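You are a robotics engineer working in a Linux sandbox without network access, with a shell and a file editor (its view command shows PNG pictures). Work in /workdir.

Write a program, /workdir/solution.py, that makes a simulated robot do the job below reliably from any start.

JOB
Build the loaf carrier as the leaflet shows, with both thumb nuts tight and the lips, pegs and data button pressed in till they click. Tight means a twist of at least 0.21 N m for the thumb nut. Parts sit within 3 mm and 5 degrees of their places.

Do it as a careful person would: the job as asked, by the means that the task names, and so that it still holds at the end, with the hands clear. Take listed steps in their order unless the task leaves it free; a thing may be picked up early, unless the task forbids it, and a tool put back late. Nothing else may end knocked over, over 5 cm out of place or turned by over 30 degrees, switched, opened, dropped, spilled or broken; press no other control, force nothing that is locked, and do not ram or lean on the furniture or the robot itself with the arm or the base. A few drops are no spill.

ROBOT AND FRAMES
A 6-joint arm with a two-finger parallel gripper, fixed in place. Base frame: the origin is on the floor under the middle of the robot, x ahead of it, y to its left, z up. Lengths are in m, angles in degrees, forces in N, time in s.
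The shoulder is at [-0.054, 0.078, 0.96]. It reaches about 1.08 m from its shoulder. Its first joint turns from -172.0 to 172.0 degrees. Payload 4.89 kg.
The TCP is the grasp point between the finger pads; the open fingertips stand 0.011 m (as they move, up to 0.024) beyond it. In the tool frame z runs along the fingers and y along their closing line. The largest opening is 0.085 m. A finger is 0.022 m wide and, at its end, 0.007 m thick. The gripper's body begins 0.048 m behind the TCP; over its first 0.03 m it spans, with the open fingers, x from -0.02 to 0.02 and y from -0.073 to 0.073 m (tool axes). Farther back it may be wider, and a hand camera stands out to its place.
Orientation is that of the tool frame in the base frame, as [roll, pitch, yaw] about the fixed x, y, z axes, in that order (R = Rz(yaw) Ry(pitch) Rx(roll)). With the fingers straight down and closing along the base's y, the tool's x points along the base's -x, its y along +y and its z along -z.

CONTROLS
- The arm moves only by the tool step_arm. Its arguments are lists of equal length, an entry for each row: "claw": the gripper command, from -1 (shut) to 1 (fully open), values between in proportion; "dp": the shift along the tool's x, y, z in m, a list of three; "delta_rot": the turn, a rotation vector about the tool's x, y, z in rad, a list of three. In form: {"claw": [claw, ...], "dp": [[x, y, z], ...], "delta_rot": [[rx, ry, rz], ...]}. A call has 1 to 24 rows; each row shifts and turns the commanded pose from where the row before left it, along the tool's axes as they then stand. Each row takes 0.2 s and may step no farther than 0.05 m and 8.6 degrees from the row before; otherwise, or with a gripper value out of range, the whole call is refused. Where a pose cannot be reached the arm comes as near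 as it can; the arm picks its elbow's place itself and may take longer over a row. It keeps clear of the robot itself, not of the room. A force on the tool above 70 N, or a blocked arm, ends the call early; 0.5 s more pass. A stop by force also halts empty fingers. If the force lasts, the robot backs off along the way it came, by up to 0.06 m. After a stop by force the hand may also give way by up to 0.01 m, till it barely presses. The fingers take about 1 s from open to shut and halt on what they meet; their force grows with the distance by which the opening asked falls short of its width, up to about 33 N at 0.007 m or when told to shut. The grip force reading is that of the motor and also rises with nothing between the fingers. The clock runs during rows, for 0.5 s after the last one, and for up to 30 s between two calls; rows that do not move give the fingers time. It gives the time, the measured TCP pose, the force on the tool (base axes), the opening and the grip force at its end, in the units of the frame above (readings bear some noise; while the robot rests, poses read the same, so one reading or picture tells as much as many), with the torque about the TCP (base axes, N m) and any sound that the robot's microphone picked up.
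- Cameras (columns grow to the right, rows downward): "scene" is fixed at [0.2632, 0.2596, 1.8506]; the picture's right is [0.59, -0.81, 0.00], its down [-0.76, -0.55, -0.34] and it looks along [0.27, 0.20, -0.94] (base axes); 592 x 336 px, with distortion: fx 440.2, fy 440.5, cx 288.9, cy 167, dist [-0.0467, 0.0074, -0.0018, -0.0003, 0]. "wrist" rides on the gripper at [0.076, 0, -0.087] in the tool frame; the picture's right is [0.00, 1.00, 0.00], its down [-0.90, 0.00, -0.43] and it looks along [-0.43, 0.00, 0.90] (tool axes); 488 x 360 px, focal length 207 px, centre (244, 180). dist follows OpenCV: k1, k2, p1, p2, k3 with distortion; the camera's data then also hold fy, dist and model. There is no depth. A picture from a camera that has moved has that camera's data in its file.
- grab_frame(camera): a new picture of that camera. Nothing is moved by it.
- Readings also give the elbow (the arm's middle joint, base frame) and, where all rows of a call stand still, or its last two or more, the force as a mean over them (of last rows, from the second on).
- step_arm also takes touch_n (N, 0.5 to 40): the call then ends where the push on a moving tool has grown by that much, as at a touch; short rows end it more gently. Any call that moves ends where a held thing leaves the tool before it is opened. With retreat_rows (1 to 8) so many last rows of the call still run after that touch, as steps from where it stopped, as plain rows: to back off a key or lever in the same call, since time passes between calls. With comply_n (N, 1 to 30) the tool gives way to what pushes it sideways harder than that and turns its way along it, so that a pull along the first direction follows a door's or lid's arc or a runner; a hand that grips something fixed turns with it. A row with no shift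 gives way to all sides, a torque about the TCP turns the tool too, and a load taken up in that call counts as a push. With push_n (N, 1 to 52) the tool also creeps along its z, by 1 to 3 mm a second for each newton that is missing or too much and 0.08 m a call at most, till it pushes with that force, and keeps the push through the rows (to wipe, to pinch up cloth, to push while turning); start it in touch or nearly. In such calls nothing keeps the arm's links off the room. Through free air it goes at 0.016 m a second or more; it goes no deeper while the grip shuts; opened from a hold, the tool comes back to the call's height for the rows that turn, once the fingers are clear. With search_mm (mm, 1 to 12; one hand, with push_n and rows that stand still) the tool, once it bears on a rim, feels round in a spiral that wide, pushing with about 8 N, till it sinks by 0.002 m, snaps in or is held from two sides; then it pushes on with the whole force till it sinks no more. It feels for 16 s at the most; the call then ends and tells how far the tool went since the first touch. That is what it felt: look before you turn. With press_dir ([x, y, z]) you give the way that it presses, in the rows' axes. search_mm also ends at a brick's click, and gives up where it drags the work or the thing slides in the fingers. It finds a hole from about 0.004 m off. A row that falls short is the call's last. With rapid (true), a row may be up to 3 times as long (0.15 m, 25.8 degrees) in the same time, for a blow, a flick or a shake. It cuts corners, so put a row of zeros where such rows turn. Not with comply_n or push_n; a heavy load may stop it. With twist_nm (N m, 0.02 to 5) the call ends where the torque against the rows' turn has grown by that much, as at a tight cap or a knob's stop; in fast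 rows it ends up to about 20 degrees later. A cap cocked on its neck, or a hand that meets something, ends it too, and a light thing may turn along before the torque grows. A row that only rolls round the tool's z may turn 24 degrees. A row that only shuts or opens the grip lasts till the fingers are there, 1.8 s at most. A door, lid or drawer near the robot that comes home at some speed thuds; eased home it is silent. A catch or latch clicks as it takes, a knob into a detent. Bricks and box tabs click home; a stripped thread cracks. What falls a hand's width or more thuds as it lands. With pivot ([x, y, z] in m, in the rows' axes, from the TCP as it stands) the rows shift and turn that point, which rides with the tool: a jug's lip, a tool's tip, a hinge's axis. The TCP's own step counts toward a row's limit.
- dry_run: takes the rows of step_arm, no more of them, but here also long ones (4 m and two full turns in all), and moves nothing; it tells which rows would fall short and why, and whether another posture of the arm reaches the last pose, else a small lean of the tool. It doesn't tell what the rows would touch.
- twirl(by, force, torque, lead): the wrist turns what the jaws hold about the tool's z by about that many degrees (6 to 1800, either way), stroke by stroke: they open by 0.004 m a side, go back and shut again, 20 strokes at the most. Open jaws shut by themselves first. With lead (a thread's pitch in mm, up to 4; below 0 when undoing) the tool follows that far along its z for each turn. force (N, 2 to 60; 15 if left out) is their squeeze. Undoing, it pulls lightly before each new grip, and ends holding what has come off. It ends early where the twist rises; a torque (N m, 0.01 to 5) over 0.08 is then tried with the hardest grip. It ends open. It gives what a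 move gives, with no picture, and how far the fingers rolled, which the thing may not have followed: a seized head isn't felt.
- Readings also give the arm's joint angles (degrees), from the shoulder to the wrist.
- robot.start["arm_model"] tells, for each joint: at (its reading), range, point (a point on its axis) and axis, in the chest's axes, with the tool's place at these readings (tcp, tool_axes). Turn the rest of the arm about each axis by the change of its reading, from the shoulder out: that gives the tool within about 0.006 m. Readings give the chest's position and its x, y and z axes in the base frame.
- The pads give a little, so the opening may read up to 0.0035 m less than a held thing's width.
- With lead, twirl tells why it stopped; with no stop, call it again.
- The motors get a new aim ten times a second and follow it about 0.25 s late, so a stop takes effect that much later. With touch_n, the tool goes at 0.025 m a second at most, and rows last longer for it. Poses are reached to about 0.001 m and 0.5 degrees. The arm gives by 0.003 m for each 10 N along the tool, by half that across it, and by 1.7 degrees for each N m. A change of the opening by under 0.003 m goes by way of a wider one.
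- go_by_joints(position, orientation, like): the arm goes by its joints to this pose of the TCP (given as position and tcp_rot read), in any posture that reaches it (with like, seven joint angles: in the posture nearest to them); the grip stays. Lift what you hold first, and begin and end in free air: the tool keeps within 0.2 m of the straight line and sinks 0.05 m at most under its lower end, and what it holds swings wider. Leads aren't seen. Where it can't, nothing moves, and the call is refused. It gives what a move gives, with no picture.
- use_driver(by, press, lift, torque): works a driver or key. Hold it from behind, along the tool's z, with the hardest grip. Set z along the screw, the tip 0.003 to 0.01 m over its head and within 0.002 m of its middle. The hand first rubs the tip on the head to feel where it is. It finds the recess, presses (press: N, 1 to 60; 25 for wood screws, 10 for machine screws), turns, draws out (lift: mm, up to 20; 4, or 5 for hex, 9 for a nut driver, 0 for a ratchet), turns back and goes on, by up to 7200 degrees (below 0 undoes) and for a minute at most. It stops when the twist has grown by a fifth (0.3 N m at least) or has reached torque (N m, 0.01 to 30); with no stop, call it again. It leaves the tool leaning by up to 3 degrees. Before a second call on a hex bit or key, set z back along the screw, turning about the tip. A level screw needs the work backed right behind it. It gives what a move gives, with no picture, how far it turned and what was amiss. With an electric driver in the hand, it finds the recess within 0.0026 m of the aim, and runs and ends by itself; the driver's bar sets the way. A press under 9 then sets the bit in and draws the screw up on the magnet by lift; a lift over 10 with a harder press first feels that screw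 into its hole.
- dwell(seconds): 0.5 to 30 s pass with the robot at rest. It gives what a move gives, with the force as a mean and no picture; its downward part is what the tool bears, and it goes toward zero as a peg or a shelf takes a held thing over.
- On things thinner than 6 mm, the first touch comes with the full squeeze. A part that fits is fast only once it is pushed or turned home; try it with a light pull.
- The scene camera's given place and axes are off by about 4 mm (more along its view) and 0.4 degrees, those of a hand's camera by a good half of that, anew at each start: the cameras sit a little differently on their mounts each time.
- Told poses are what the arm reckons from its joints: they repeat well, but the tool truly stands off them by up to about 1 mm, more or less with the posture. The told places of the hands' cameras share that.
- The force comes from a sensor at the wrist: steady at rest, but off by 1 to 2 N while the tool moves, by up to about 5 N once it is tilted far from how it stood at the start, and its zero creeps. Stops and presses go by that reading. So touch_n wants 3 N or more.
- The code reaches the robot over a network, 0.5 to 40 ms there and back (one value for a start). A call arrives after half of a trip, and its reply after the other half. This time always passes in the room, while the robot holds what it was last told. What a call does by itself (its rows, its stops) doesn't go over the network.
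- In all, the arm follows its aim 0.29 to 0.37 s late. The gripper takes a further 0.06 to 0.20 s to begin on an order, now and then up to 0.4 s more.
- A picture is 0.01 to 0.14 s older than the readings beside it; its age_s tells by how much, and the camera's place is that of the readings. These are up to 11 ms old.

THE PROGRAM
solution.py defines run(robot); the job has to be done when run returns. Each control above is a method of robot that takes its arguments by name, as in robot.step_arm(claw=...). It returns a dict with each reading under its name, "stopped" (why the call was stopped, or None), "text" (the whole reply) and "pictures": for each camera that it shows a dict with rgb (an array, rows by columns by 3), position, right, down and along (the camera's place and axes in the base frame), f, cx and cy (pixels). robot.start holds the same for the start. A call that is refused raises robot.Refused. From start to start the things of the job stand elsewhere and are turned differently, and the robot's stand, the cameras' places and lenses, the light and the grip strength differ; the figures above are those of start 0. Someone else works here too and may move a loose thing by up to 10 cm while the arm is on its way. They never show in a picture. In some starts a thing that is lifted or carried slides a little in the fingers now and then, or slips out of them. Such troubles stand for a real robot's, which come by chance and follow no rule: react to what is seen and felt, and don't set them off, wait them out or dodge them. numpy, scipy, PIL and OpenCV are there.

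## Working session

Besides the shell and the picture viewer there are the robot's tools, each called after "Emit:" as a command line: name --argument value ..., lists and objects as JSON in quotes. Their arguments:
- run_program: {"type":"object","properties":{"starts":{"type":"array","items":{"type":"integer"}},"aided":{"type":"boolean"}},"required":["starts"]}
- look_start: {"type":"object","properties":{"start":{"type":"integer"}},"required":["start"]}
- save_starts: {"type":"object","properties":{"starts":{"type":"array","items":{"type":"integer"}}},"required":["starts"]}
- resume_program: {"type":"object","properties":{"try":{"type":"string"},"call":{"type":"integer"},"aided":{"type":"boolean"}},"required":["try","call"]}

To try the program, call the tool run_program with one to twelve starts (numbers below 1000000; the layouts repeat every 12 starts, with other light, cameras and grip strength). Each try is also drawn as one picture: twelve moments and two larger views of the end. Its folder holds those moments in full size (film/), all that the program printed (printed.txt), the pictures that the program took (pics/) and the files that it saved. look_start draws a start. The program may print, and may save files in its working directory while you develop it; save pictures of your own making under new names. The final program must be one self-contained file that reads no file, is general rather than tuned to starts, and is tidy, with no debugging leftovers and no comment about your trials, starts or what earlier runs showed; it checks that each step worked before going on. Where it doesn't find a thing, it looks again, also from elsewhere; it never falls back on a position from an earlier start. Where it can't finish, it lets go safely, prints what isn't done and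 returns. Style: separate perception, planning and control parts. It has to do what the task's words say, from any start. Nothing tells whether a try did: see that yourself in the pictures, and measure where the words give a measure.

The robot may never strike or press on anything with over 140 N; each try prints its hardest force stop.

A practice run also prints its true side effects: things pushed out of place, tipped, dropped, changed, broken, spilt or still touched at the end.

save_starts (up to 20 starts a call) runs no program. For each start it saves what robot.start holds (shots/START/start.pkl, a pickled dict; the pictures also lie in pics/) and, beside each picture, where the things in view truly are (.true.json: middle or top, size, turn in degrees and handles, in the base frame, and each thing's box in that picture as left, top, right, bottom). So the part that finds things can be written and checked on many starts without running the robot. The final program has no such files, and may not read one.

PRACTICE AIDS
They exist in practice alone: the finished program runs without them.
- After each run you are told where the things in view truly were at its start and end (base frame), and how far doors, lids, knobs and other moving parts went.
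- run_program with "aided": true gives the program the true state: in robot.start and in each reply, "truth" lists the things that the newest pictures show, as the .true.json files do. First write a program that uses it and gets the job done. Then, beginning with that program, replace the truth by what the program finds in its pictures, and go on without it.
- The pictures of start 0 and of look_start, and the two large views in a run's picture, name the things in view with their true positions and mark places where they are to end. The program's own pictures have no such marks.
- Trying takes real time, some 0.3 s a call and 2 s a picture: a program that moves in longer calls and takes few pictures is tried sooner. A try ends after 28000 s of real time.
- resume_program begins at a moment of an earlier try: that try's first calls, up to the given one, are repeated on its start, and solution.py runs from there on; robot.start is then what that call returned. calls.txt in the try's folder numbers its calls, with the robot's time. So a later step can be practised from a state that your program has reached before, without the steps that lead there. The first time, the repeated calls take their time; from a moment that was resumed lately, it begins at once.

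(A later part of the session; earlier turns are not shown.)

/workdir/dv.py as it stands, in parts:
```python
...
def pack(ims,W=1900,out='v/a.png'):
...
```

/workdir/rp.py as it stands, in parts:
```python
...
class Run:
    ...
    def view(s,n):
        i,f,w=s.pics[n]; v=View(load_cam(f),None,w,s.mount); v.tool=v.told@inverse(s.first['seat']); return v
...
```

```bash
cd /workdir && cat src/80_job.py src/90_run.py devrun.py x3.py rp.py
```

```text
# ======================================================================
# Control, part 4: looking round
# ======================================================================

HIGH = 1.15             # the hand is above everything on the bench at this height

# Views as (x, y) from the floor's middle, distance, yaw and lean.
TOUR = [(-0.08, -0.5, 0.3, -90, 0), (-0.16, -0.4, 0.3, 0, 0), (0.1, -0.36, 0.32, 0, 5),
        (-0.03, -0.17, 0.25, -90, 0), (-0.16, -0.13, 0.25, 0, 0), (-0.06, -0.08, 0.22, 170, 0),
        (-0.06, 0.08, 0.22, 150, 15), (-0.03, 0.17, 0.25, 90, 10), (-0.01, 0, 0.22, 0, 40),
        (0.1, 0.1, 0.3, 0, 15), (-0.16, 0.14, 0.25, 0, 0), (-0.13, 0.42, 0.32, 30, 15)]
FLOOR_VIEWS = [(0, 0.12, 0.27, 0, 25), (0, -0.12, 0.27, 0, 25), (0, 0, 0.33, 0, 0)]


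class Scout:
    """Takes the camera to where it can see what is needed."""

    def __init__(self, hand):
        self.hand, self.eyes, self.scene = hand, hand.eyes, hand.scene
        self.planner, self.rounds = hand.planner, itertools.count()

    def views(self, stations):
        """Pictures from (target, distance, yaw, lean), in the order that suits the arm."""
        hand, here = self.hand, self.hand.arm.aim[:3, 3]
        if np.linalg.norm(stations[-1][0] - here) < np.linalg.norm(stations[0][0] - here):
            stations = stations[::-1]
        opening, views = None if hand.load else FULL_OPENING, []
        for station in stations:
            space = hand.space(opening)
            tool = self.planner.vantage(space, *station)
            if tool is not None and space.route(hand.arm.aim, tool):
                hand.go(tool, opening)
                views.append(self.eyes.look())
        return views

    def from_above(self, swing=0):
        return self.views([(turn(Z, a + swing / 4) @ (0.74, 0, BENCH_Z), 0.52, a + 90 - swing, 0)
                           for a in (-22, 3, 28, 53)])

    def round_floor(self, stations, swing=0):
        T = self.scene.floor.T
        return self.views([(apply(T, (x, y, 0)), distance, heading(T[:3, 0]) + yaw + swing, lean)
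                           for x, y, distance, yaw, lean in stations])

    def close_by(self, point):
        outward = heading(point - self.planner.chain.base) + 25 * (next(self.rounds) % 3 - 1)
        return self.views([(point, 0.3, outward - 70, 0), (point, 0.19, outward, 20),
                           (point, 0.19, outward + 80, 15)])

    def survey(self):
        """Finds the large things, the camera's seat and then the small parts."""
        hand, eyes = self.hand, self.eyes
        first = [eyes.look()]
        hand.arm.straight(hand.arm.level_with(max(HIGH, hand.arm.aim[2, 3])), 0.03)
        views = []
        for swing in (0, 45, -45):
            views += self.from_above(swing)
            missing = eyes.find_fixtures(views)
            if not missing:
                break
        if set(missing) - {'leaflet'}:
            raise Impasse(f'not found: {", ".join(missing)}')
        views += first + self.round_floor(TOUR)
        eyes.calibrate(views)
        self.make_sure(eyes.find_missing(views))

    def make_sure(self, things):
        """Takes a closer look at those parts that were not seen well or lie askew."""
        for thing in things:
            if thing in self.scene.things and (thing.match < GOOD_MATCH or rank(thing) % 1):
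                self.eyes.reconsider(thing, self.close_by(thing.middle))

    def search(self, kind):
        """Looks all over the bench, from other sides each time, till no part of a kind is missing."""
        for swing in (0, 50, -50):
            views = self.round_floor(TOUR, swing) + self.from_above(swing)
            self.make_sure(self.eyes.find_missing(views))
            if not self.scene.missing(kind):
                return
        raise Impasse(f'a {kind} is nowhere to be seen')

    def locate_floor(self):
        eyes = self.eyes
        views = self.round_floor(FLOOR_VIEWS)
        match, T = eyes.track_floor(views, 0.012, 3), self.scene.floor.T
        if match < GOOD_MATCH and eyes.find_floor(views + self.from_above()):
            views = self.round_floor(FLOOR_VIEWS)
            if eyes.track_floor(views, 0.006, 1.5) < match:
                self.scene.set_floor(T)
        return views

    def review(self, point):
        """Looks again at everything round a point where something went wrong."""
        point = np.array([point[0], point[1], min(point[2], LOW + 0.02)])
        near_floor = inside_rim(self.scene.floor, point[:2]) > -0.05
        views = (self.locate_floor() if near_floor else []) + self.close_by(point)
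        for thing in list(self.scene.things):
            if (thing.kind in PLACES and thing.grip is None
                    and thing.solids().distance([point])[0] < (0.1 if thing.place is None else 0.03)):
                self.eyes.reconsider(thing, views)
        self.make_sure(self.eyes.find_missing(views, 0.42))

    def inspect_carrier(self):
        """Checks that all mounted parts are still in their seats."""
        views = self.locate_floor()
        for thing in self.scene.mounted():
            height = self.eyes.height(thing, nearest_views(views, thing.middle, 3))
            if height is None or height > SEATED:
                self.eyes.reconsider(thing, views + self.close_by(thing.middle))


# ======================================================================
# The job
# ======================================================================

class Job:
    """Builds the carrier in the leaflet's order and sorts out what goes wrong."""

    def __init__(self, robot):
        self.scene, self.arm = Scene(), Arm(robot)
        self.planner = Planner(Chain(robot.start), self.scene.things)
        self.strategy = Strategy(self.planner, self.scene)
        self.hand = Hand(self.arm, Eyes(robot, self.arm, self.scene), self.planner, self.scene)
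        self.scout = Scout(self.hand)

    def build(self):
        kinds = list(PLACES)
        self.scout.survey()
        self.mount(kinds[:1])
        self.persist(self.bring_floor_near, 6)
        for thing in self.scene.loose(*STUBBY):
            self.persist(lambda: self.bring_out(thing), 2)
        self.mount(kinds[:kinds.index('rail')], inspect=True)
        self.mount(kinds[:kinds.index('nut')])
        self.persist(self.bring_floor_near, 6)
        self.mount(kinds, inspect=True)

    def mount(self, kinds, inspect=False):
        """Gets all parts of some kinds mounted and fast, in their order."""
        for kind in kinds:
            if not self.persist(lambda: self.advance(kind), 2 * len(PLACES[kind]) + 12):
                raise Impasse(f'the {kind} could not be mounted')
        if inspect:
            self.persist(lambda: self.scout.inspect_carrier() or True, 2)
            self.mount(kinds)

    def persist(self, step, limit):
        """Repeats a step till it reports that all is done. Tells whether it has."""
        trouble = None
        for _ in range(limit):
            try:
                if trouble or self.hand.load:
                    self.recover(trouble and trouble.where)
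                trouble = None
                if step():
                    return True
            except Trouble as setback:
                print(f'Setback: {setback}.')
                trouble = setback
        return False

    def recover(self, where):
        hand = self.hand
        hand.take_stock()
        if where is not None:
            self.scout.review(where)
        if hand.load:
            hand.tries += 1
            self.unload([hand.site] if hand.site and hand.tries == 1 else [])

    def unload(self, sites):
        """Takes the held part to the first site that will do, or else sets it aside."""
        hand, thing = self.hand, self.hand.load
        sites = sites + self.strategy.parking_sites(thing)[max(hand.tries - 2, 0):]
        for site in sites:
            if hand.way_down(site):
                return hand.deliver(site)
        hand.put_down(self.strategy.emptiest_spot(thing))

    # ---- steps: each does one thing, or tells that nothing is left to do ----

    def advance(self, kind):
        scene = self.scene
        unfastened = [t for t in scene.mounted(kind) if not t.fast]
        if unfastened:
            self.hand.fasten(unfastened[0])
        elif not scene.free_places(kind):
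            return True
        elif scene.missing(kind):
            self.scout.search(kind)
        else:
            move = self.strategy.toward_carrier(kind)
            if move is None:
                for thing in scene.loose(kind):
                    thing.failed.clear()
                raise Trouble(f'no way to take a {kind}', scene.one(kind).middle)
            self.hand.carry(move)
        return False

    def bring_floor_near(self):
        drag = self.strategy.drag()
        if drag is None:
            return True
        move = next(filter(None, map(self.strategy.parking, self.strategy.in_floors_way())), None)
        if move:
            self.hand.carry(move)
        else:
            self.hand.pull_floor(drag)
            self.scout.locate_floor()
        return False

    def bring_out(self, thing):
        """Moves a small part aside now if the carrier would be in the way of it later."""
        if thing in self.scene.things and self.strategy.shut_in_later(thing):
            move = self.strategy.parking(thing)
            if move:
                self.hand.carry(move)
        return True

    def finish(self):
        """Lets go of whatever is still held, takes the hand clear and reports."""
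        hand = self.hand
        if hand.load:
            hand.site = None
            self.persist(lambda: True, 4)
        if hand.load:
            self.arm.held = None
            self.arm.straight(self.arm.level_with(BENCH_Z), 0.004, touch_n=4)
            hand.let_go(self.arm.tool @ hand.load.grip)
            hand.back_off()
        hand.rise(max(HIGH - self.arm.aim[2, 3], 0.0))
        undone = {kind: len(places) - sum(t.fast for t in self.scene.mounted(kind))
                  for kind, places in PLACES.items()}
        left = ', '.join(f'{count} x {kind}' for kind, count in undone.items() if count)
        print(f'Not mounted and fast: {left}.' if left else 'The loaf carrier is built.')


def run(robot):
    job = Job(robot)
    try:
        job.build()
    except (Impasse, Trouble, robot.Refused) as trouble:
        print(f'Stopping: {trouble}.')
    finally:
        job.finish()
import time as _time, traceback as _tb, pickle as _pk, builtins as _bi, re as _re
_LOG=open('log.txt','w'); _STATES={}; _COUNT=[0]; LIMIT=[1900,10]
class Enough(Exception): pass
def print(*a):
    line=' '.join(map(str,a)); _LOG.write(line+'\n'); _LOG.flush()
    if _re.match(r'Setback|Stopping|Not |The loaf|END|Trace',line): _bi.print(('#%d '%_R[0].n if _R else '')+line[-260:])
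    if line.startswith('Setback'):
        _COUNT[0]+=1
        if _COUNT[0]>LIMIT[1]: _COUNT[0]=-99; raise Enough()
_R=[]
def dump(job):
    e=job.hand.eyes
    _STATES[_R[0].n]=dict(things=[(t.kind,t.T,t.place,t.fast) for t in job.scene.things],bench=job.scene.bench,mount=e.mount.error,palette=e.palette.bench,seat=e.seat)
    _pk.dump(_STATES,open('states.pkl','wb'))
np.set_printoptions(suppress=True, linewidth=220)
class Logged:
    def __init__(s, r): s.r, s.start, s.Refused, s.n, s.truth, s.t = r, r.start, r.Refused, 0, r.start.get('truth'), 0
    def __getattr__(s, name):
        def call(**k):
            r = getattr(s.r, name)(**k); s.n += 1
            if r.get('truth') and name == 'grab_frame': s.truth = r['truth']
            if name == 'grab_frame': print('  #%d pic' % s.n); return r
            s.t = r['t']
            opt = ' '.join('%s=%s' % (a, round(b, 3)) for a, b in k.items() if a not in ('claw', 'dp', 'delta_rot', 'press_dir'))
            st = (r['stopped'] or '').replace("the force on the tool changed by as much as was asked; the commanded pose now lies on the row's line, as far along as the tool got", 'touch')
            ex = ' '.join('%s=%s' % (a, r[a]) for a in ('heard', 'fingers rolled', 'strokes') if a in r)
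            if 'out of reach' in r['text']: ex += ' ' + [l for l in r['text'].split('\n') if 'out of reach' in l][0][:200]
            print('  #%d t%.0f %s%s %s %s %s F%s T%s w%.1f %s %s' % (s.n, r['t'], name[:5], len(k.get('dp', '')), opt, (np.array(r['position']) * 1000).round(1), r['tcp_rot'], r['force'], r['torque'], r['width'] * 1000, st, ex))
            return r
        return call
def _show(t):
    T = t.T if t.grip is None else t.grip
    import warnings; warnings.simplefilter('ignore')
    return '%s%s %s %s m%.2f' % (t.kind, '' if t.grip is None else '(hand)', (T[:3, 3] * 1000).round(1), Rotation.from_matrix(T[:3, :3]).as_euler('xyz', True).round(1), t.match)
def _truth(R, t):
    if not R.truth: return ''
    name = {'nut': 'thumb nut'}.get(t.kind, t.kind)
    L = [e for e in (R.truth['things'] if isinstance(R.truth, dict) else R.truth) if name in e.get('name', '') and 'centre' in e]
    if not L: return ' TRUE none'
    mid = t.middle if t.kind != 'floor' else apply(t.T, (0, 0, 0.0625))
    key = lambda e: np.array(e['centre'])
    e = min(L, key=lambda e: np.linalg.norm(key(e) - mid))
    return ' TRUE-believed %s yaw %s tilt %s' % (((key(e) - mid) * 1000).round(1), e.get('yaw'), e.get('tilt'))
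def _patch(cls, name, before=None, after=None):
    f = getattr(cls, name)
    def g(self, *a, **k):
        if before: print(before(self, *a, **k))
        t0 = _time.process_time(); r = f(self, *a, **k); dt = _time.process_time() - t0
        if after: print(after(r, self, *a, **k) + (' (%.1fs)' % dt if dt > 1.5 else ''))
        return r
    setattr(cls, name, g)
def instrument(R):
    _patch(Eyes, 'track', None, lambda r, e, t, *a: ' track ' + _show(t) + _truth(R, t))
    _patch(Eyes, 'track_floor', None, lambda r, e, *a, **k: ' floor %.2f %s' % (r, _show(e.scene.floor)) + _truth(R, e.scene.floor))
    def ih(r, g, v):
        t = g.thing; t.T = t.pose_in(v); return ' hand slid=%s %s' % (r, _show(t)) + _truth(R, t)
    _patch(Grip, 'update', lambda g, v: ' was ' + _show(g.thing), ih)
    _patch(Eyes, 'height', None, lambda r, e, t, v: ' height %s %s' % (None if r is None else round(r * 1000, 1), _show(t)) + _truth(R, t))
    _patch(Eyes, 'reconsider', None, lambda r, e, t, v: ' reconsidered %s %s' % (t in e.scene.things, _show(t)) + _truth(R, t))
    _patch(Eyes, 'find_missing', None, lambda r, e, *a: ' found ' + ' | '.join(map(_show, r)))
    _patch(Eyes, 'calibrate', None, lambda r, e, v: ' mount %s' % (difference(np.eye(4), e.mount.error) * 1000).round(1))
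    _patch(Hand, 'carry', lambda h, m: '== t%.0f #%d CARRY %s -> %s cost %.1f lean %.0f open %.0f' % (R.t, R.n, _show(m.thing), m.site.base.kind if m.site.base else 'bench', m.cost, m.hold.lean, m.pick.opening * 1000))
    for n in ('press', 'tighten'): _patch(Hand, n, lambda h, t, n=n: '== t%.0f #%d %s %s' % (R.t, R.n, n.upper(), _show(t)))
    _patch(Hand, 'pull_floor', lambda h, d: '== t%.0f #%d PULL %s' % (R.t, R.n, (d.shift * 1000).round()))
    _patch(Scout, 'review', lambda h, p: '== t%.0f #%d REVIEW %s' % (R.t, R.n, (np.array(p) * 1000).round()))
    for n in ('search', 'inspect_carrier', 'locate_floor'): _patch(Scout, n, lambda h, *a, n=n: '== t%.0f #%d %s' % (R.t, R.n, n.upper()))
    _patch(Fitter, 'lower', None, lambda r, f, *a: ' left %.1f' % (f.height * 1000))
    _patch(Arm, 'search', lambda a: ' SEARCH-MM')
    _patch(Fitter, 'roll_on', None, lambda r, f, *a: ' rolled %.1f' % (f.height * 1000))
    _patch(Fitter, 'line_up', None, lambda r, f, T: ' lined %s %.2f' % (((T - f.arm.tool)[:3, 3] * 1000).round(1), gap(T, f.arm.tool)[1]))
def run(robot):
    main(robot, lambda job: job.build())
def main(robot, what):
    R = Logged(robot); _R.append(R); instrument(R)
    job = Job(R)
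    adv = Job.advance
    def advance(j, kind):
        if R.t > LIMIT[0]: raise Enough()
        dump(j); return adv(j, kind)
    Job.advance = advance
    try:
        what(job)
    except Enough:
        print('Stopping: dev limit')
    except (Impasse, Trouble, robot.Refused) as trouble:
        print(f'Stopping: {trouble}.')
    except Exception:
        print(_tb.format_exc())
    job.finish()
    print('END t%.0f calls %d' % (R.t, R.n))
# forced drops
LIMIT[:]=[2100,30]
def run(robot):
    rng=np.random.default_rng(int(robot.start['pictures']['wrist']['rgb'].sum()))
    plan=list(PLAN); job=[None]
    follow=Arm.follow
    def f(arm,path):
        t=job[0].hand.load
        if t is None or t.kind not in plan or len(path)<15: return follow(arm,path)
        plan.remove(t.kind)
        rows=arm._thinned(path,0.045); k=int(rng.integers(2,min(len(rows),21)+1)); rows=(rows+rows[-1:]*3)[:k+2]
        a=arm._rows(rows); a['claw'][-3:]=[float(np.clip(2*(arm.opening+0.02)/FULL_OPENING-1,-1,1))]*3
        arm._read(arm.robot.step_arm(**a)); arm.aim=rows[-1]
        print('== DROPPED',t.kind,(rows[-1][:3,3]*1000).round(),k,len(rows))
        arm.run([arm.aim]*5)
    Arm.follow=f
    def tighten(h,nut): nut.fast=True; nut.place=shifted(nut.place,0.0*Z); h.arm.set_opening(NUT_OPENING); h.back_off()
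    Hand.tighten=tighten
    def what(j):
        job[0]=j; j.scout.survey()
        for kind in PLACES:
            try: j.mount([kind],inspect=kind=='rod')
            except Impasse as e:
                print('Stopping: skip',e)
                if kind in('end plate','rail'): return
                for p in j.scene.free_places(kind): PLACES[kind].remove(next(q for q in PLACES[kind] if np.allclose(q,p[:3,3])))
            if kind=='lip': j.persist(j.bring_floor_near,6)
    main(robot,what)
PLAN=['lip','divider','rod','rod','nut','button','peg','peg']
# replay helpers for logged runs
from dv import *
import pickle,re,os,sys
def nums(s): return np.array(re.findall(r'-?\d+\.?\d*',s),float)
def mk(p,e): return pose(p/1000,Rotation.from_euler('xyz',e,True).as_matrix())
class Run:
    def __init__(s,name):
        s.name=name; s.L=open(f'runs/{name}/log.txt').read().split('\n'); s.st=pickle.load(open(f'runs/{name}/states.pkl','rb'))
        files=sorted(glob.glob(f'runs/{name}/pics/*_wrist.png'),key=lambda f:int(os.path.basename(f).split('_')[0]))[1:]
        s.pics={}; w=85.3; k=0
        for i,l in enumerate(s.L):
            m=re.search(r' w(\d+\.\d)',l)
            if m and l.startswith('  #'): w=float(m.group(1))
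            if l.endswith(' pic') and k<len(files): s.pics[int(l.split()[0][1:])]=(i,files[k],w/1000); k+=1
        s.first=s.st[min(s.st)]; s.mount=Mount(); s.mount.error=s.first['mount']
    def view(s,n):
        i,f,w=s.pics[n]; v=View(load_cam(f),None,w,s.mount); v.tool=v.told@inverse(s.first['seat']); return v
    def eyes(s,n):
        st=s.st[max(k for k in s.st if k<=n)]; sc=Scene(bench=st['bench'])
        for k,T,pl,fa in st['things']:
            t=Thing(k,T); t.place,t.fast=pl,fa; sc.things.append(t)
        e=Eyes.__new__(Eyes); e.scene=sc; e.mount=s.mount; e.palette=Palette.__new__(Palette); e.palette.bench=st['palette']; return e
    def hovers(s):
        for n,(i,f,w) in s.pics.items():
            if i+3<len(s.L) and s.L[i+2].startswith(' hand ') and s.L[i+3].startswith(' floor'):
                m=re.match(r' hand slid=\w+ (.*)\(hand\) \[(.*?)\] \[(.*?)\]',s.L[i+2]); kind=m.group(1); G=mk(nums(m.group(2)),nums(m.group(3)))
                m=re.match(r' floor \S+ floor \[(.*?)\] \[(.*?)\]',s.L[i+3]); F=mk(nums(m.group(1)),nums(m.group(2)))
                lefts=[]
                for l in s.L[i+4:i+40]:
                    if l.startswith(' left'): lefts.append(float(l.split()[1]))
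                    if 'SEARCH' in l: lefts.append('S')
                    if l.endswith('pic'): break
                yield n,kind,G,F,lefts
def parse_thing(l):
    m=re.search(r'(lip|divider|end plate|rod|rail|nut|peg|button|floor)(\(hand\))? \[(.*?)\] \[(.*?)\]',l)
    t=Thing(m.group(1),mk(nums(m.group(3)),nums(m.group(4))))
    if m.group(2): t.grip=t.T
    return t
CM=np.array([(0,0,0),(0,160,0),(255,255,255),(150,150,150),(60,60,60),(0,0,255),(0,255,255),(255,0,0),(255,0,255),(0,128,255)],np.uint8)
```

```bash
cd /workdir && cat lg.sh seg.sh t29.py; grep -nE "^==|Setback|Stopping|found|reconsidered" runs/022_start19/log.txt | cut -c1-170 | sed -n 1,110p
```

```text
#!/bin/sh
f=runs/$1/log.txt; [ -f $f ] || f=runs/$1/printed.txt
grep -E "^(==|Setback|Stopping|Not |The loaf|END|Trace|[A-Za-z]*Error| SEARCH)|slid=True|thud|pop|crack|out of reach" $f | grep -v LOCATE | sed -E 's/ \[ *-?0\. +-?0\. +/ [/; s/TRUE-believed/TB/; s/  +/ /g' | cut -c1-${2:-130}
#!/bin/sh
f=runs/$1/log.txt; [ -f $f ] || f=runs/$1/printed.txt
awk -v a=$2 -v b=$3 '/^  #[0-9]+ /{n=substr($1,2)+0} n>=a && n<=b' $f | grep -v -e " pic$" -e "^ was " | sed -E 's/stopped in row //; s/TRUE-believed/TB/; s/touch_n/tn/; s/step_/s/; s/, / /g; s/  +/ /g' | cut -c1-${4:-170}
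from rp import *
ims=[]
for spec in sys.argv[1:]:
    name,n=spec.split(':'); n=int(n); R=Run(name); n=min(k for k in R.pics if k>=n); v=R.view(n); e=R.eyes(n)
    t=parse_thing(R.L[R.pics[n][0]+1]); o=[x for x in e.scene.things if not(x.kind==t.kind and np.linalg.norm(x.p-t.p)<0.02)]
    print(spec,show(t),'edges %.2f colours %.2f'%(sweep(t,[v],o,STAY),e.palette.agreement(t,[v],o)))
    ims+=[overlay(v,[t],o,scale=1),CM[e.palette.of(v)]]
pack(ims,W=1970)
54: found lip [ 528.7 -129.5  740.3] [-0.   0.  85.6] m0.91 | lip [531.6 446.4 740.8] [  0.    0.  -16.4] m0.87 | lip [405.5 474.4 740.5] [ 0.   0.  -4.8] m0.75 | nut [71
55:== t68 #35 CARRY lip [ 528.7 -129.5  740.3] [-0.   0.  85.6] m0.91 -> floor cost 0.1 lean 0 open 30
67:== DROPPED lip [579. -68. 961.] 5 7
69:Setback: a part has slipped in the fingers.
71:== t92 #45 REVIEW [580. -69. 960.]
79: reconsidered True rod [615.1 -28.7 756.1] [-0.   0.   0.2] m0.52 TRUE-believed [-0.1  0.7 -0.1] yaw -90.0 tilt 0
81: reconsidered True rod [614.9  29.  756. ] [-0.  -0.   0.2] m0.62 TRUE-believed [ 0.1  1.  -0. ] yaw -90.0 tilt 0
83: reconsidered True rod [674.7 -28.8 756.1] [-0.  -0.   0.2] m0.65 TRUE-believed [ 0.3  0.8 -0.1] yaw -90.0 tilt 0
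84: found lip [ 523.5 -114.2  740. ] [  0.   -0.  -46.5] m0.91
85:== t105 #51 CARRY lip [ 523.5 -114.2  740. ] [  0.   -0.  -46.5] m0.91 -> floor cost 0.2 lean 0 open 30
113:== t132 #68 CARRY lip [405.5 474.4 740.5] [ 0.   0.  -4.8] m0.75 -> floor cost 2.0 lean 0 open 20
140:== t154 #84 CARRY lip [531.6 446.4 740.8] [  0.    0.  -16.4] m0.87 -> floor cost 0.2 lean 0 open 30
167:== t176 #100 CARRY divider [489.7 679.2 755.9] [ 0.   0.  -0.1] m0.77 -> floor cost 0.1 lean 0 open 26
179:== DROPPED divider [625. 442. 910.] 7 9
181:Setback: a part has slipped in the fingers.
183:== t193 #110 REVIEW [624. 441. 910.]
184:== t193 #110 LOCATE_FLOOR
199: reconsidered True lip [592.3 502.3 756.4] [ 0.  -0.  -0.1] m0.76 TRUE-believed [-0.3  0.7  0.6] yaw -90.0 tilt 0
202: found divider [538.7 525.3 744. ] [ 90.   -0.  -12.7] m0.76
203:== t210 #122 CARRY divider [489.6 759.5 756. ] [-0.  -0.   0.1] m0.78 -> floor cost 0.1 lean 0 open 26
230:== t238 #138 CARRY divider [538.7 525.3 744. ] [ 90.   -0.  -12.7] m0.76 -> bench cost 18.0 lean 90 open 85
239:Setback: the divider is not between the fingers.
240:== t255 #145 REVIEW [531. 485. 763.]
248: reconsidered True rail [454.1 374.1 752.5] [-0.   0.  -0.1] m0.94 TRUE-believed [ 0.9  0.9 -0.5] yaw -90.0 tilt 0
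250: reconsidered True divider [534.4 531.2 743.9] [-90.   -0.  168.1] m0.79 TRUE-believed [1.1 1.6 1.1] yaw -69.0 tilt 90
251: found 
252:== t265 #151 CARRY divider [534.4 531.2 743.9] [-90.   -0.  168.1] m0.79 -> bench cost 19.1 lean 90 open 85
263:Setback: the divider is not between the fingers.
264:== t290 #160 REVIEW [526. 490. 763.]
272: reconsidered True rail [454.3 373.7 752.5] [-0.   0.  -0.1] m0.96 TRUE-believed [ 0.7  1.3 -0.5] yaw -90.0 tilt 0
274: reconsidered True divider [536.2 531.8 743.9] [ 90.    0.  -11.4] m0.79 TRUE-believed [0.  1.1 1.1] yaw 85.0 tilt 90
275: found 
276:Setback: no way to take a divider.
277:== t300 #166 REVIEW [530. 501. 744.]
285: reconsidered True rail [454.2 374.4 752.6] [-0.   0.  -0.1] m0.94 TRUE-believed [ 0.8  0.6 -0.6] yaw -90.0 tilt 0
287: reconsidered True divider [536.3 531.9 743.9] [ 90.    0.  -11.5] m0.79 TRUE-believed [-0.   1.   1.1] yaw 85.0 tilt 90
288: found 
289:== t314 #172 CARRY divider [536.3 531.9 743.9] [ 90.    0.  -11.5] m0.79 -> bench cost 17.6 lean 90 open 85
298:Setback: the divider is not between the fingers.
299:== t330 #179 REVIEW [528. 492. 763.]
307: reconsidered True rail [454.1 374.2 752.7] [-0.   0.  -0.1] m0.94 TRUE-believed [ 0.9  0.8 -0.7] yaw -90.0 tilt 0
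309: reconsidered True divider [534.4 534.1 743.9] [-90.   -0.  168.6] m0.80 TRUE-believed [0.8 0.7 1.1] yaw 85.0 tilt 90
310: found 
311:== t340 #185 CARRY divider [534.4 534.1 743.9] [-90.   -0.  168.6] m0.80 -> bench cost 19.1 lean 90 open 85
322:Setback: the divider is not between the fingers.
323:== t365 #194 REVIEW [526. 492. 763.]
331: reconsidered True rail [454.1 373.7 752.7] [-0.   0.  -0.1] m0.96 TRUE-believed [ 0.9  1.3 -0.7] yaw -90.0 tilt 0
333: reconsidered True divider [535.1 534.6 743.9] [ 90.    0.  -11.5] m0.79 TRUE-believed [0.2 0.2 1.1] yaw 85.0 tilt 90
334: found 
335:Setback: no way to take a divider.
336:== t375 #200 REVIEW [529. 504. 744.]
344: reconsidered True rail [454.3 374.2 752.7] [-0.   0.  -0.1] m0.95 TRUE-believed [ 0.7  0.8 -0.7] yaw -90.0 tilt 0
346: reconsidered True divider [534.9 534.5 743.9] [ 90.    0.  -11.2] m0.80 TRUE-believed [0.2 0.4 1.1] yaw 85.0 tilt 90
347: found 
348:== t389 #206 CARRY divider [534.9 534.5 743.9] [ 90.    0.  -11.2] m0.80 -> bench cost 17.8 lean 90 open 85
357:Setback: the divider is not between the fingers.
358:== t407 #213 REVIEW [527. 494. 763.]
366: reconsidered True rail [454.3 374.2 752.8] [-0.   0.  -0.1] m0.94 TRUE-believed [ 0.7  0.8 -0.8] yaw -90.0 tilt 0
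368: reconsidered True divider [537.3 532.9 743.9] [-90.   -0.  169.2] m0.81 TRUE-believed [0.6 1.1 1.1] yaw 85.0 tilt 90
369: found 
370:== t417 #219 CARRY divider [537.3 532.9 743.9] [-90.   -0.  169.2] m0.81 -> bench cost 18.6 lean 90 open 85
381:Setback: the divider is not between the fingers.
382:== t443 #228 REVIEW [529. 491. 763.]
390: reconsidered True rail [454.4 374.  752.8] [-0.   0.  -0.1] m0.96 TRUE-believed [ 0.6  1.  -0.8] yaw -90.0 tilt 0
392: reconsidered True divider [540.5 531.3 743.9] [ 90.   0. -10.] m0.79 TRUE-believed [1.  0.7 1.1] yaw 87.0 tilt 90
393: found 
394:Setback: no way to take a divider.
395:== t453 #234 REVIEW [535. 500. 744.]
396:== t453 #234 LOCATE_FLOOR
411: reconsidered True rail [454.3 374.2 752.9] [-0.   0.  -0.1] m0.94 TRUE-believed [ 0.7  0.8 -0.9] yaw -90.0 tilt 0
413: reconsidered True divider [540.5 531.  743.9] [90.   0.  -9.9] m0.79 TRUE-believed [1.  1.  1.1] yaw 87.0 tilt 90
414: found 
415:== t477 #246 CARRY divider [540.5 531.  743.9] [90.   0.  -9.9] m0.79 -> bench cost 18.8 lean 90 open 85
424:Setback: the divider is not between the fingers.
425:== t497 #253 REVIEW [534. 491. 763.]
426:== t497 #253 LOCATE_FLOOR
441: reconsidered True rail [454.3 374.3 752.9] [-0.   0.  -0.1] m0.94 TRUE-believed [ 0.7  0.7 -0.9] yaw -90.0 tilt 0
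443: reconsidered True divider [541.  533.4 743.8] [-90.   -0.  167.7] m0.79 TRUE-believed [0.7 0.4 1.2] yaw 84.0 tilt 90
444: found 
445:== t516 #265 CARRY divider [541.  533.4 743.8] [-90.   -0.  167.7] m0.79 -> bench cost 18.8 lean 90 open 85
456:Setback: the divider is not between the fingers.
457:== t541 #274 REVIEW [532. 491. 763.]
465: reconsidered True rail [454.2 373.7 752.9] [-0.   0.  -0.1] m0.96 TRUE-believed [ 0.8  1.3 -0.9] yaw -90.0 tilt 0
467: reconsidered True divider [536.2 537.3 743.8] [ 90.    0.  -12.2] m0.77 TRUE-believed [0.4 1.5 1.2] yaw 84.0 tilt 90
468: found 
469:Setback: no way to take a divider.
470:== t552 #280 REVIEW [530. 506. 744.]
478: reconsidered True rail [454.1 374.4 752.9] [-0.   0.  -0.1] m0.94 TRUE-believed [ 0.9  0.6 -0.9] yaw -90.0 tilt 0
480: reconsidered True divider [536.1 537.8 743.9] [ 90.    0.  -12.5] m0.80 TRUE-believed [0.7 0.9 1.1] yaw 84.0 tilt 90
481: found 
482:== t566 #286 CARRY divider [536.1 537.8 743.9] [ 90.    0.  -12.5] m0.80 -> bench cost 16.7 lean 90 open 85
491:Setback: the divider is not between the fingers.
492:== t584 #293 REVIEW [528. 498. 763.]
500: reconsidered True rail [454.3 374.3 753. ] [-0.   0.  -0.1] m0.94 TRUE-believed [ 0.7  0.7 -1. ] yaw -90.0 tilt 0
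502: reconsidered True divider [536.4 538.8 743.8] [-90.   -0.  167.4] m0.81 TRUE-believed [0.5 0.9 1.2] yaw 84.0 tilt 90
503: found 
504:== t594 #299 CARRY divider [536.4 538.8 743.8] [-90.   -0.  167.4] m0.81 -> bench cost 17.5 lean 90 open 85
515:Setback: the divider is not between the fingers.
516:Stopping: skip the divider could not be mounted
517:== t619 #308 CARRY end plate [659.3 679.1 744. ] [0.  0.  0.1] m0.00 -> floor cost 0.2 lean 7 open 32
559:== t672 #331 CARRY end plate [659.4 758.9 743.9] [-0.  -0.   0.2] m0.00 -> floor cost 0.7 lean 35 open 32
619:== t738 #365 CARRY rod [614.9  29.  756. ] [-0.  -0.   0.2] m0.62 -> floor cost 0.0 lean 0 open 28
631:== DROPPED rod [ 716.  329. 1011.] 12 14
633:Setback: a part has slipped in the fingers.
635:== t758 #375 REVIEW [ 716.  328. 1011.]
636:== t758 #375 LOCATE_FLOOR
651: reconsidered True button [770.5 342.  746.9] [ 0. -0.  0.] m0.77 TRUE none
658: found rod [718.8 751.8 761.8] [ -0. -90.   0.] m0.79 (1.6s)
659:== t777 #387 CARRY rod [615.1 -28.7 756.1] [-0.   0.   0.2] m0.52 -> floor cost 0.0 lean 0 open 28
671:== DROPPED rod [ 717.  197. 1060.] 9 11
```

```bash
cd /workdir && ./seg.sh 022_start19 138 160 150; ./lg.sh 022_start19 | sed -n '58,100p'
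```

```text
 floor 0.79 floor [649.7 374.7 756.4] [ 0. -0. -0.] m0.00 TB [-0.7 0.3 0.1] yaw -90.0 tilt 0
 height -1.8 divider [645.7 310.7 756.4] [ 0. -0. -0.] m0.83 TB [-0.7 0.3 0.1] yaw -90.0 tilt 0
== t238 #138 CARRY divider [538.7 525.3 744. ] [ 90. -0. -12.7] m0.76 -> bench cost 18.0 lean 90 open 85
 #139 t244 s13 [529.9 484.3 808.9] [179.8 0.0 -132.9] F[0.0 -0.1 0.5] T[0.03 0.01 0.02] w84.8 
 track divider [539.9 526.3 743.9] [-90. -0. 168.] m0.79 TB [-0.3 -0.5 1.1] yaw 108.0 tilt 90
 #141 t245 s2 [532.2 485.1 798.3] [179.8 0.0 -132.4] F[-0.2 0.2 0.6] T[-0.01 -0.03 0.02] w84.8 
 #142 t247 s7 tn=8 [531.1 485. 763.3] [179.8 0.0 -132.4] F[0.0 0.2 0.4] T[-0.01 0.0 0.02] w84.8 
 #143 t250 s1 [532.8 485.4 774. ] [-179.9 0.2 -132.4] F[-0.8 -3.5 22.2] T[-0.1 0.05 0.04] w0.0 
 #144 t253 s1 [532.8 485.4 774.3] [-179.9 0.1 -132.4] F[0.2 0.2 0.2] T[-0.01 0.02 0.04] w84.8 
 #145 t255 s6 [531.5 484.9 808.8] [179.8 -0.2 -132.4] F[0.0 0.3 -0.1] T[-0.02 0.02 0.0] w84.8 
Setback: the divider is not between the fingers.
== t255 #145 REVIEW [531. 485. 763.]
 #146 t258 s11 [597.9 485.8 968.6] [179.9 -6.0 -179.0] F[-0.1 -0.2 -0.4] T[0.04 0.01 0.0] w84.8 
 #148 t261 s12 [540.5 513.1 875.7] [-180.0 14.1 -108.9] F[-0.4 0.1 1.3] T[-0.03 -0.02 0.01] w84.8 
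 #150 t265 s13 [496.4 504.3 872.7] [-179.9 8.9 -28.9] F[0.3 -0.8 0.4] T[0.14 0.03 0.0] w84.8 
 track rail [454.1 374.1 752.5] [-0. 0. -0.1] m0.94 TB [ 0.9 0.9 -0.5] yaw -90.0 tilt 0
 reconsidered True rail [454.1 374.1 752.5] [-0. 0. -0.1] m0.94 TB [ 0.9 0.9 -0.5] yaw -90.0 tilt 0
 track divider [534.4 531.2 743.9] [-90. -0. 168.1] m0.79 TB [1.1 1.6 1.1] yaw -69.0 tilt 90
 reconsidered True divider [534.4 531.2 743.9] [-90. -0. 168.1] m0.79 TB [1.1 1.6 1.1] yaw -69.0 tilt 90
 found 
== t265 #151 CARRY divider [534.4 531.2 743.9] [-90. -0. 168.1] m0.79 -> bench cost 19.1 lean 90 open 85
 #152 t272 s24 [511.3 497.8 853.6] [177.1 -3.7 -170.3] F[0.0 0.2 0.0] T[-0.01 0.02 0.04] w84.8 
 #153 t278 s24 [525.6 489.9 821.5] [-179.7 -0.1 48.1] F[0.0 0.2 0.6] T[0.0 0.0 0.04] w84.8 
 #154 t279 s3 [525.8 489.9 808.3] [-179.7 -0.2 48.2] F[0.2 0.2 0.6] T[-0.01 0.02 0.01] w84.8 
 track divider [534.5 530.9 743.9] [ 90. 0. -12.1] m0.81 TB [1.1 1.9 1.1] yaw -69.0 tilt 90
 #156 t280 s2 [525.8 490.1 797.1] [-179.7 -0.2 48.2] F[-0.4 0.0 0.3] T[0.03 -0.06 0.03] w84.8 
 #157 t282 s7 tn=8 [525.4 489.9 762.9] [-179.7 -0.2 48.2] F[0.3 -0.2 0.4] T[0.05 0.04 0.02] w84.8 
 #158 t285 s1 [526.6 490.8 773.9] [179.9 -0.3 48.1] F[-3.4 -2.3 23.1] T[-0.21 0.23 -0.02] w0.0 
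 #159 t288 s1 [526.5 490.7 773.9] [180.0 -0.3 48.1] F[0.2 0.1 -0.2] T[0.0 0.03 0.03] w84.8 
 #160 t290 s6 [525.7 489.6 808. ] [180.0 -0.3 48.1] F[-0.3 0.6 0.0] T[-0.08 -0.03 0.01] w84.8 
Setback: the divider is not between the fingers.
== t290 #160 REVIEW [526. 490. 763.]
== t738 #365 CARRY rod [614.9 29. 756. ] [0.2] m0.62 -> floor cost 0.0 lean 0 open 28
 #373 t754 step_14 [ 716.6 327.4 1010.8] [179.8, 0.0, -162.5] F[-0.2, -0.5, 0.2] T[0.08, -0.04, 0.01] w31.6 heard=thud
== DROPPED rod [ 716. 329. 1011.] 12 14
Setback: a part has slipped in the fingers.
== t758 #375 REVIEW [ 716. 328. 1011.]
== t777 #387 CARRY rod [615.1 -28.7 756.1] [0.2] m0.52 -> floor cost 0.0 lean 0 open 28
 #395 t794 step_11 [ 717.2 196.8 1058.5] [-179.8, 0.2, -171.8] F[-0.3, -0.3, 0.3] T[0.06, -0.07, 0.0] w31.6 heard=thud
== DROPPED rod [ 717. 197. 1060.] 9 11
Setback: a part has slipped in the fingers.
== t797 #397 REVIEW [ 717. 197. 1058.]
== t819 #409 CARRY rod [614.9 87.1 756. ] [0.2] m0.77 -> floor cost 0.0 lean 0 open 28
== t848 #425 CARRY rod [674.7 -28.8 756.1] [0.2] m0.65 -> floor cost 0.0 lean 0 open 28
== t875 #441 CARRY rod [674.8 29.3 756. ] [0.2] m0.72 -> floor cost 0.0 lean 0 open 28
 hand slid=True rod(hand) [ 1.3 -0.1 127.2] [180. -0. 180.] m0.54 TB [-0.2 0.5 0.7] yaw -93.0 tilt 0
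== t900 #457 CARRY rod [674.8 87.5 756. ] [0.2] m0.69 -> floor cost 0.0 lean 0 open 28
== t924 #473 CARRY button [770.5 342. 746.9] [0.] m0.77 -> rod rack cost 0.3 lean 0 open 40
== DROPPED button [769. 342. 897.] 2 4
Setback: a part has slipped in the fingers.
== t944 #484 REVIEW [770. 342. 897.]
== t959 #491 CARRY rod [746.1 249.4 745.4] [169.2 -90. 105.6] m0.68 -> rod rack cost 10.4 lean 70 open 28
 #500 t982 step_24 [667.5 -6.5 940.3] [157.0, 55.3, 144.2] F[-1.3, 1.4, 2.3] T[-0.12, 0.17, -0.16] w0.0 stopped in row 22: the hel
Setback: a part has slipped in the fingers.
== t983 #501 REVIEW [668. -6. 940.]
== t994 #507 CARRY rod [955.1 29. 745.5] [-85.1 -90. 0. ] m0.54 -> rod rack cost 8.3 lean 70 open 28
== t1024 #523 CARRY rod [613.8 -28.7 756. ] [-15.] m0.79 -> floor cost 0.1 lean 0 open 28
== t1052 #540 CARRY rod [718.8 751.8 761.8] [ -0. -90. 0.] m0.79 -> rod rack cost 7.8 lean 70 open 28
Setback: the rod is not between the fingers.
== t1065 #547 REVIEW [609. 757. 785.]
== t1073 #553 CARRY rod [707.9 753.8 760.7] [ -0.1 -90. 0. ] m0.48 -> rod rack cost 8.7 lean 55 open 28
Setback: the rod does not look as expected.
== t1078 #555 REVIEW [652. 756. 761.]
== t1094 #562 CARRY rod [719.2 755.9 763.4] [ 0. -90. 0.] m0.40 -> rod rack cost 7.4 lean 55 open 28
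Setback: the rod is not between the fingers.
== t1105 #569 REVIEW [606. 756. 783.]
== t1120 #576 CARRY rod [720.2 753. 763.3] [-179.8 90. 0.2] m0.45 -> rod rack cost 7.7 lean 45 open 28
Setback: the rod is not between the fingers.
== t1134 #583 REVIEW [599. 756. 783.]
== t1148 #590 CARRY rod [717.6 753.2 763.3] [-179.7 90. 0.3] m0.39 -> rod rack cost 8.0 lean 35 open 28
Setback: the rod is not between the fingers.
== t1161 #597 REVIEW [593. 756. 780.]
== t1175 #604 CARRY rod [718.2 755.3 761.9] [ -0.2 -90. 0. ] m0.47 -> rod rack cost 7.8 lean 70 open 28
Setback: the rod is not between the fingers.
== t1191 #612 REVIEW [609. 757. 785.]
```

```bash
cd /workdir && grep -lE "held thing" runs/*/log.txt runs/*/printed.txt 2>/dev/null | while read f; do echo $f; grep -E "^== .*CARRY|held thing" $f | grep -B1 "held thing" | cut -c1-200; done; ls runs | tr '\n' ' '
```

```text
runs/020_start22/log.txt
== t264 #142 CARRY end plate [609.3 810.7 744. ] [-0.  -0.   0.2] m0.00 -> floor cost 1.1 lean 45 open 32
  #160 t308 step_16  [461.7 770.1 971. ] [179.8, 44.8, -179.6] F[-2.3, -1.4, -2.2] T[0.11, -0.42, 0.15] w0.0 stopped in row 12: the held thing left the tool; the commanded pose is now the measured one
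runs/021_start13/log.txt
== t1153 #493 CARRY peg [ 814.  -152.9  750. ] [  3.6  90.  -86.1] m0.75 -> floor cost 7.4 lean 45 open 36
  #501 t1165 step_24  [ 815.6 -189.4  984.3] [179.9, -44.8, 89.9] F[-1.3, 1.1, 1.5] T[-0.1, -0.19, -0.08] w0.0 stopped in row 9: the held thing left the tool; the commanded pose is now the measured on
runs/022_start15/log.txt
== t1324 #724 CARRY nut [742.6 150.3 751.9] [ -0.   65.3 -60.9] m0.56 -> bench cost 7.2 lean 7 open 48
  #729 t1338 step_1  [759.2 115.6 773.5] [-155.5, -55.4, 79.9] F[0.6, -4.2, -0.5] T[0.23, 0.07, -0.03] w0.0 stopped in row 1: the held thing left the tool; the commanded pose is now the measured one 
== t1366 #743 CARRY nut [757.8 151.2 750.2] [  0.   64.8 -54.3] m0.59 -> bench cost 8.1 lean 15 open 54
  #756 t1395 step_6  [775.6 124.6 914.7] [179.9, -49.7, 114.9] F[0.7, -1.8, -0.9] T[0.19, 0.08, -0.03] w0.0 stopped in row 5: the held thing left the tool; the commanded pose is now the measured one h
runs/022_start19/log.txt
== t314 #172 CARRY divider [536.3 531.9 743.9] [ 90.    0.  -11.5] m0.79 -> bench cost 17.6 lean 90 open 85
  #177 t326 step_1  [529.5 492.2 773.9] [180.0, -0.1, -131.2] F[0.0, 0.3, -0.1] T[-0.03, 0.0, 0.03] w0.0 stopped in row 1: the held thing left the tool; the commanded pose is now the measured one 
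== t340 #185 CARRY divider [534.4 534.1 743.9] [-90.   -0.  168.6] m0.80 -> bench cost 19.1 lean 90 open 85
  #192 t361 step_1  [526.7 492.1 774.1] [-180.0, -0.1, 48.7] F[0.5, -0.1, 2.0] T[-0.01, 0.05, 0.01] w0.0 stopped in row 1: the held thing left the tool; the commanded pose is now the measured one 
--
== t959 #491 CARRY rod [746.1 249.4 745.4] [169.2 -90.  105.6] m0.68 -> rod rack cost 10.4 lean 70 open 28
  #500 t982 step_24  [667.5  -6.5 940.3] [157.0, 55.3, 144.2] F[-1.3, 1.4, 2.3] T[-0.12, 0.17, -0.16] w0.0 stopped in row 22: the held thing left the tool; the commanded pose is now the measured one h
runs/017_start6/printed.txt
== t172 #88 CARRY lip [ 814.9 -111.   740. ] [ 0.  -0.  89.9] m0.83 -> floor cost 0.2 lean 0 open 30
  #109 t211 step_21 touch_n=35 [709.4 581.5 799.7] [-179.7, 30.0, -140.3] F[0.8, -0.4, 0.1] T[0.04, 0.13, 0.09] w0.0 stopped in row 21: the held thing left the tool; the commanded pose is now the meas
002_start0 003_start0 004_start6 005_start0 005_start1 005_start10 005_start11 005_start2 005_start3 005_start4 005_start5 005_start6 005_start7 005_start8 005_start9 006_start9 007_start7 008_start7 009_start7 010_start7 011_start7 012_start10 013_start10 014_start12 014_start13 014_start14 014_start15 014_start16 014_start17 014_start18 014_start19 014_start20 014_start21 014_start22 014_start23 016_start12 016_start13 016_start14 016_start15 016_start16 016_start17 016_start18 016_start19 016_start20 016_start21 016_start22 016_start23 017_start0 017_start6 017_start7 017_start9 018_start9 019_start9 020_start12 020_start13 020_start14 020_start15 020_start16 020_start17 020_start18 020_start19 020_start20 020_start21 020_start22 020_start23 021_start13 021_start14 021_start20 021_start21 022_start12 022_start15 022_start19 022_start23 
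```

```bash
cd /workdir && ls runs/022_start19 | head -20; ls runs/022_start19/film; cat dv.py | head -60
```

```text
calls.txt
film
film.png
log.txt
pics
printed.txt
solution.py
states.pkl
00_0s.png
01_46s.png
02_92s.png
03_156s.png
04_219s.png
05_307s.png
06_438s.png
07_624s.png
08_815s.png
09_1005s.png
10_1182s.png
11_1330s.png
from core import *
np.set_printoptions(suppress=True,linewidth=200)
import core, json, glob
from dev import load_cam, sheet
CIT=pose((0.0756,0,-0.0866),np.stack([(0,1,0),unit((-0.9029,0,-0.4299)),unit((-0.4299,0,0.9029))],1))
def load_views(pat,mount,opening=0.0853):
    out=[]
    for f in (sorted(glob.glob(pat)) if isinstance(pat,str) else pat):
        v=View(load_cam(f),None,opening,mount); v.tool=v.told@inverse(CIT); v.name=f; out.append(v)
    return out
def overlay(view,things,others=(),scale=3,box=None,gam=0.8,hand=False):
    im=cv2.resize(view.rgb[:,:,::-1],None,fx=scale,fy=scale,interpolation=cv2.INTER_CUBIC); im=(255*(im/255.)**gam).astype(np.uint8)
    allp=[]
    for t in things:
        e=Edges(t,view,list(others)+list(things))
        if not len(e): continue
        e.match(1.5); px=view.project(apply(t.pose_in(view),e.local))[0]; allp.append(px)
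        for p,ok,w in zip(px,e.found&(np.abs(e.offset)<0.9),e.weight):
            cv2.circle(im,tuple(np.round(((p+0.5)*scale-0.5)*8).astype(int)),8,((0,255,0) if w>0.5 else (255,255,0)) if ok else (255,0,255),-1,cv2.LINE_AA,3)
    if hand:
        m=cv2.resize(view.hand_mask().astype(np.uint8),None,fx=scale,fy=scale,interpolation=cv2.INTER_NEAREST); cv2.drawContours(im,cv2.findContours(m,cv2.RETR_LIST,cv2.CHAIN_APPROX_SIMPLE)[0],-1,(0,255,255),1)
    if box=='auto':
        if not allp: return im[:20,:20]
        p=np.vstack(allp); box=(max(0,int(p[:,0].min())-12),max(0,int(p[:,1].min())-12),int(p[:,0].max())+12,int(p[:,1].max())+12)
    if box: im=im[box[1]*scale:box[3]*scale,box[0]*scale:box[2]*scale]
    return im
def pack(ims,W=1900,out='v/a.png'):
    rows=[];cur=[];w=0
    for im in list(ims)+[None]:
        if cur and (im is None or w+im.shape[1]>W):
            h=max(i.shape[0] for i in cur); r=np.zeros((h+4,W,3),np.uint8);x=0
            for i in cur: r[:i.shape[0],x:x+i.shape[1]]=i[:,:W];x+=i.shape[1]+4
            rows.append(r);cur=[];w=0
        if im is not None: cur.append(im);w+=im.shape[1]+4
    cv2.imwrite(out,np.vstack(rows))
def show(t):
    T=t.T if t.grip is None else t.grip
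    return '%s %s %s m %.2f'%(t.kind,(T[:3,3]*1000).round(1),Rotation.from_matrix(T[:3,:3]).as_euler('xyz',True).round(2),t.match)
def mshow(m): d=difference(np.eye(4),m.error); return 'mount %s %s'%((d[:3]*1000).round(2),np.degrees(d[3:]).round(3))
RAIL={0:(0.455,0.425),1:(0.555,0.375),2:(0.455,0.425),3:(0.505,0.375),4:(0.555,0.375),5:(0.455,0.425),6:(0.555,0.425),7:(0.455,0.375),8:(0.455,0.475),9:(0.405,0.125),10:(0.405,0.425),11:(0.405,0.425)}
FLOOR={0:(.656,.44,1),1:(.752,.403,1),2:(.65,.425,0),3:(.714,.358,1),4:(.75,.375,0),5:(.654,.462,-1),6:(.75,.406,1),7:(.65,.375,0),8:(.634,.498,2),9:(.581,.12,0),10:(.628,.431,4),11:(.636,.37,0)}
def true_world(s):
    rx,ry=RAIL[s%12];fx,fy,fa=FLOOR[s%12];o=np.array([rx,ry,0])
    W=[Thing('floor',pose((fx,fy,0.756),turn(Z,fa))),Thing('rail',pose(o+(0,0,0.752)))]
    W+=[Thing('divider',pose(o+(0.035,y,0.756))) for y in (0.305,0.385)]+[Thing('end plate',pose(o+(0.205,y,0.744))) for y in (0.305,0.385)]
    W+=[Thing('rod',pose(o+(x,y,0.756))) for x in (0.16,0.22) for y in (-0.287,-0.345,-0.403)]
    W+=[Thing('plate rack',pose(o+(0.131,0.345,0.756))),Thing('rod rack',pose(o+(0.115,-0.345,0.756))),Thing('rest',pose(o+(0,0,0.752)))]
    return W
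```

```bash
cd /workdir && ./lg.sh 022_start12 150 | grep -v "slipped in the f" | awk 'NR<=75' | cut -c1-140
```

```text
== t72 #35 CARRY lip [519.7 298.4 740.4] [-15.5] m0.85 -> floor cost 0.5 lean 0 open 30
== DROPPED lip [570. 390. 848.] 3 5
== t97 #45 REVIEW [569. 390. 847.]
== t117 #57 CARRY lip [521.2 302.8 740. ] [-15.2] m0.91 -> floor cost 0.3 lean 0 open 30
== t141 #73 CARRY lip [398.9 694.3 740.2] [3.3] m0.81 -> floor cost 0.2 lean 0 open 30
== t165 #89 CARRY lip [485.7 655.2 740. ] [-88.1] m0.82 -> floor cost 1.7 lean 0 open 30
== t190 #105 PULL [-25. -10. -0.]
== t214 #119 CARRY divider [490. 729.9 755.8] [-0.] m0.75 -> floor cost 0.1 lean 0 open 26
 #127 t228 step_7 [595.2 577.6 909.7] [179.9, -0.6, -178.5] F[0.4, 0.6, 0.8] T[-0.09, 0.05, 0.0] w29.9 heard=thud
== DROPPED divider [595. 578. 910.] 5 7
== t232 #129 REVIEW [595. 577. 909.]
== t265 #147 CARRY divider [489.6 810.1 755.9] [0.2] m0.74 -> floor cost 0.6 lean 15 open 26
Setback: no way to take a divider.
== t292 #164 REVIEW [523. 628. 753.]
Setback: no way to take a divider.
== t314 #176 REVIEW [523. 629. 753.]
Setback: no way to take a divider.
== t337 #188 REVIEW [524. 629. 753.]
Setback: no way to take a divider.
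== t361 #200 REVIEW [524. 629. 753.]
Setback: no way to take a divider.
== t386 #212 REVIEW [524. 629. 753.]
Setback: no way to take a divider.
== t409 #224 REVIEW [523. 629. 753.]
Setback: no way to take a divider.
== t434 #236 REVIEW [523. 629. 753.]
Setback: no way to take a divider.
== t459 #248 REVIEW [524. 629. 753.]
Setback: no way to take a divider.
== t482 #260 REVIEW [524. 629. 753.]
Setback: no way to take a divider.
== t507 #272 REVIEW [523. 629. 753.]
Setback: no way to take a divider.
== t531 #284 REVIEW [523. 629. 753.]
Setback: no way to take a divider.
== t554 #296 REVIEW [523. 629. 753.]
Setback: no way to take a divider.
== t579 #308 REVIEW [523. 629. 753.]
Setback: no way to take a divider.
Stopping: skip the divider could not be mounted
== t603 #320 CARRY end plate [659.3 730. 743.9] [0.2] m0.00 -> floor cost 0.5 lean 25 open 32
 SEARCH-MM
== t660 #344 CARRY end plate [659.5 809.8 743.9] [0.2] m0.00 -> floor cost 3.7 lean 55 open 32
Setback: the floor is not where it was.
== t677 #354 REVIEW [644. 432. 757.]
Setback: the floor is not where it was.
== t708 #369 REVIEW [644. 432. 757.]
== t748 #391 CARRY end plate [820. -81.4 740. ] [0.3] m0.74 -> floor cost 0.2 lean 7 open 32
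Setback: the end plate does not go in.
== t835 #441 REVIEW [631. 627. 757.]
 SEARCH-MM
== t932 #491 CARRY rod [614.8 21.9 756. ] [0.1] m0.65 -> floor cost 0.0 lean 0 open 28
 #499 t949 step_18 [ 683.8 531.5 1021.4] [180.0, 0.1, -146.4] F[0.1, -0.1, 0.3] T[0.05, 0.02, 0.02] w31.6 heard=thud
== DROPPED rod [ 684. 531. 1022.] 16 18
== t952 #501 REVIEW [ 684. 532. 1021.]
== t971 #513 CARRY rod [614.8 80. 756. ] [0.1] m0.64 -> floor cost 0.0 lean 0 open 28
== DROPPED rod [684. 531. 896.] 20 22
== t994 #523 REVIEW [684. 531. 895.]
== t1034 #542 CARRY rod [614.8 138.1 756. ] [0.1] m0.66 -> floor cost 0.0 lean 0 open 28
Setback: the rod meets something too early.
== t1056 #554 REVIEW [684. 531. 757.]
 hand slid=True rod(hand) [ -6.1 -0.1 108.7] [ 180. 2.7 -180. ] m0.54 TB [-0.6 -0.1 1.3] yaw -56.0 tilt 4
Setback: the rod meets something too early.
== t1086 #573 REVIEW [684. 531. 757.]
== t1125 #595 CARRY rod [615.2 22.2 755.9] [-15.] m0.56 -> floor cost 0.0 lean 0 open 28
Setback: the rod meets something too early.
== t1143 #608 REVIEW [684. 531. 757.]
Setback: the rod meets something too early.
== t1172 #625 REVIEW [684. 531. 757.]
== t1211 #647 CARRY rod [615.8 21.8 755.9] [-15.] m0.59 -> floor cost 0.0 lean 0 open 28
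Setback: the rod meets something too early.
== t1230 #660 REVIEW [684. 531. 757.]
Setback: the rod meets something too early.
== t1260 #677 REVIEW [684. 531. 757.]
== t1298 #699 CARRY rod [615.7 21.8 755.9] [-15.] m0.59 -> floor cost 0.0 lean 0 open 28
```

```bash
cd /workdir && cat > t31.py <<'E'
# raw pictures: t31.py run:call ...
from rp import *
ims=[]; C={}
for spec in sys.argv[1:]:
    name,ns=spec.split(':')
    R=C.setdefault(name,Run(name))
    for n in ns.split(','):
        n=min(k for k in R.pics if k>=int(n)); im=R.view(n).rgb[:,:,::-1].copy(); cv2.putText(im,'%s:%d'%(name[-2:],n),(5,15),0,0.5,(0,255,255),1); ims.append(im)
pack(ims,W=1970)
E
python3 t31.py 022_start12:165,167,169,171,173,175,555,557,559,561,563,565
```

```text
(no output)
```

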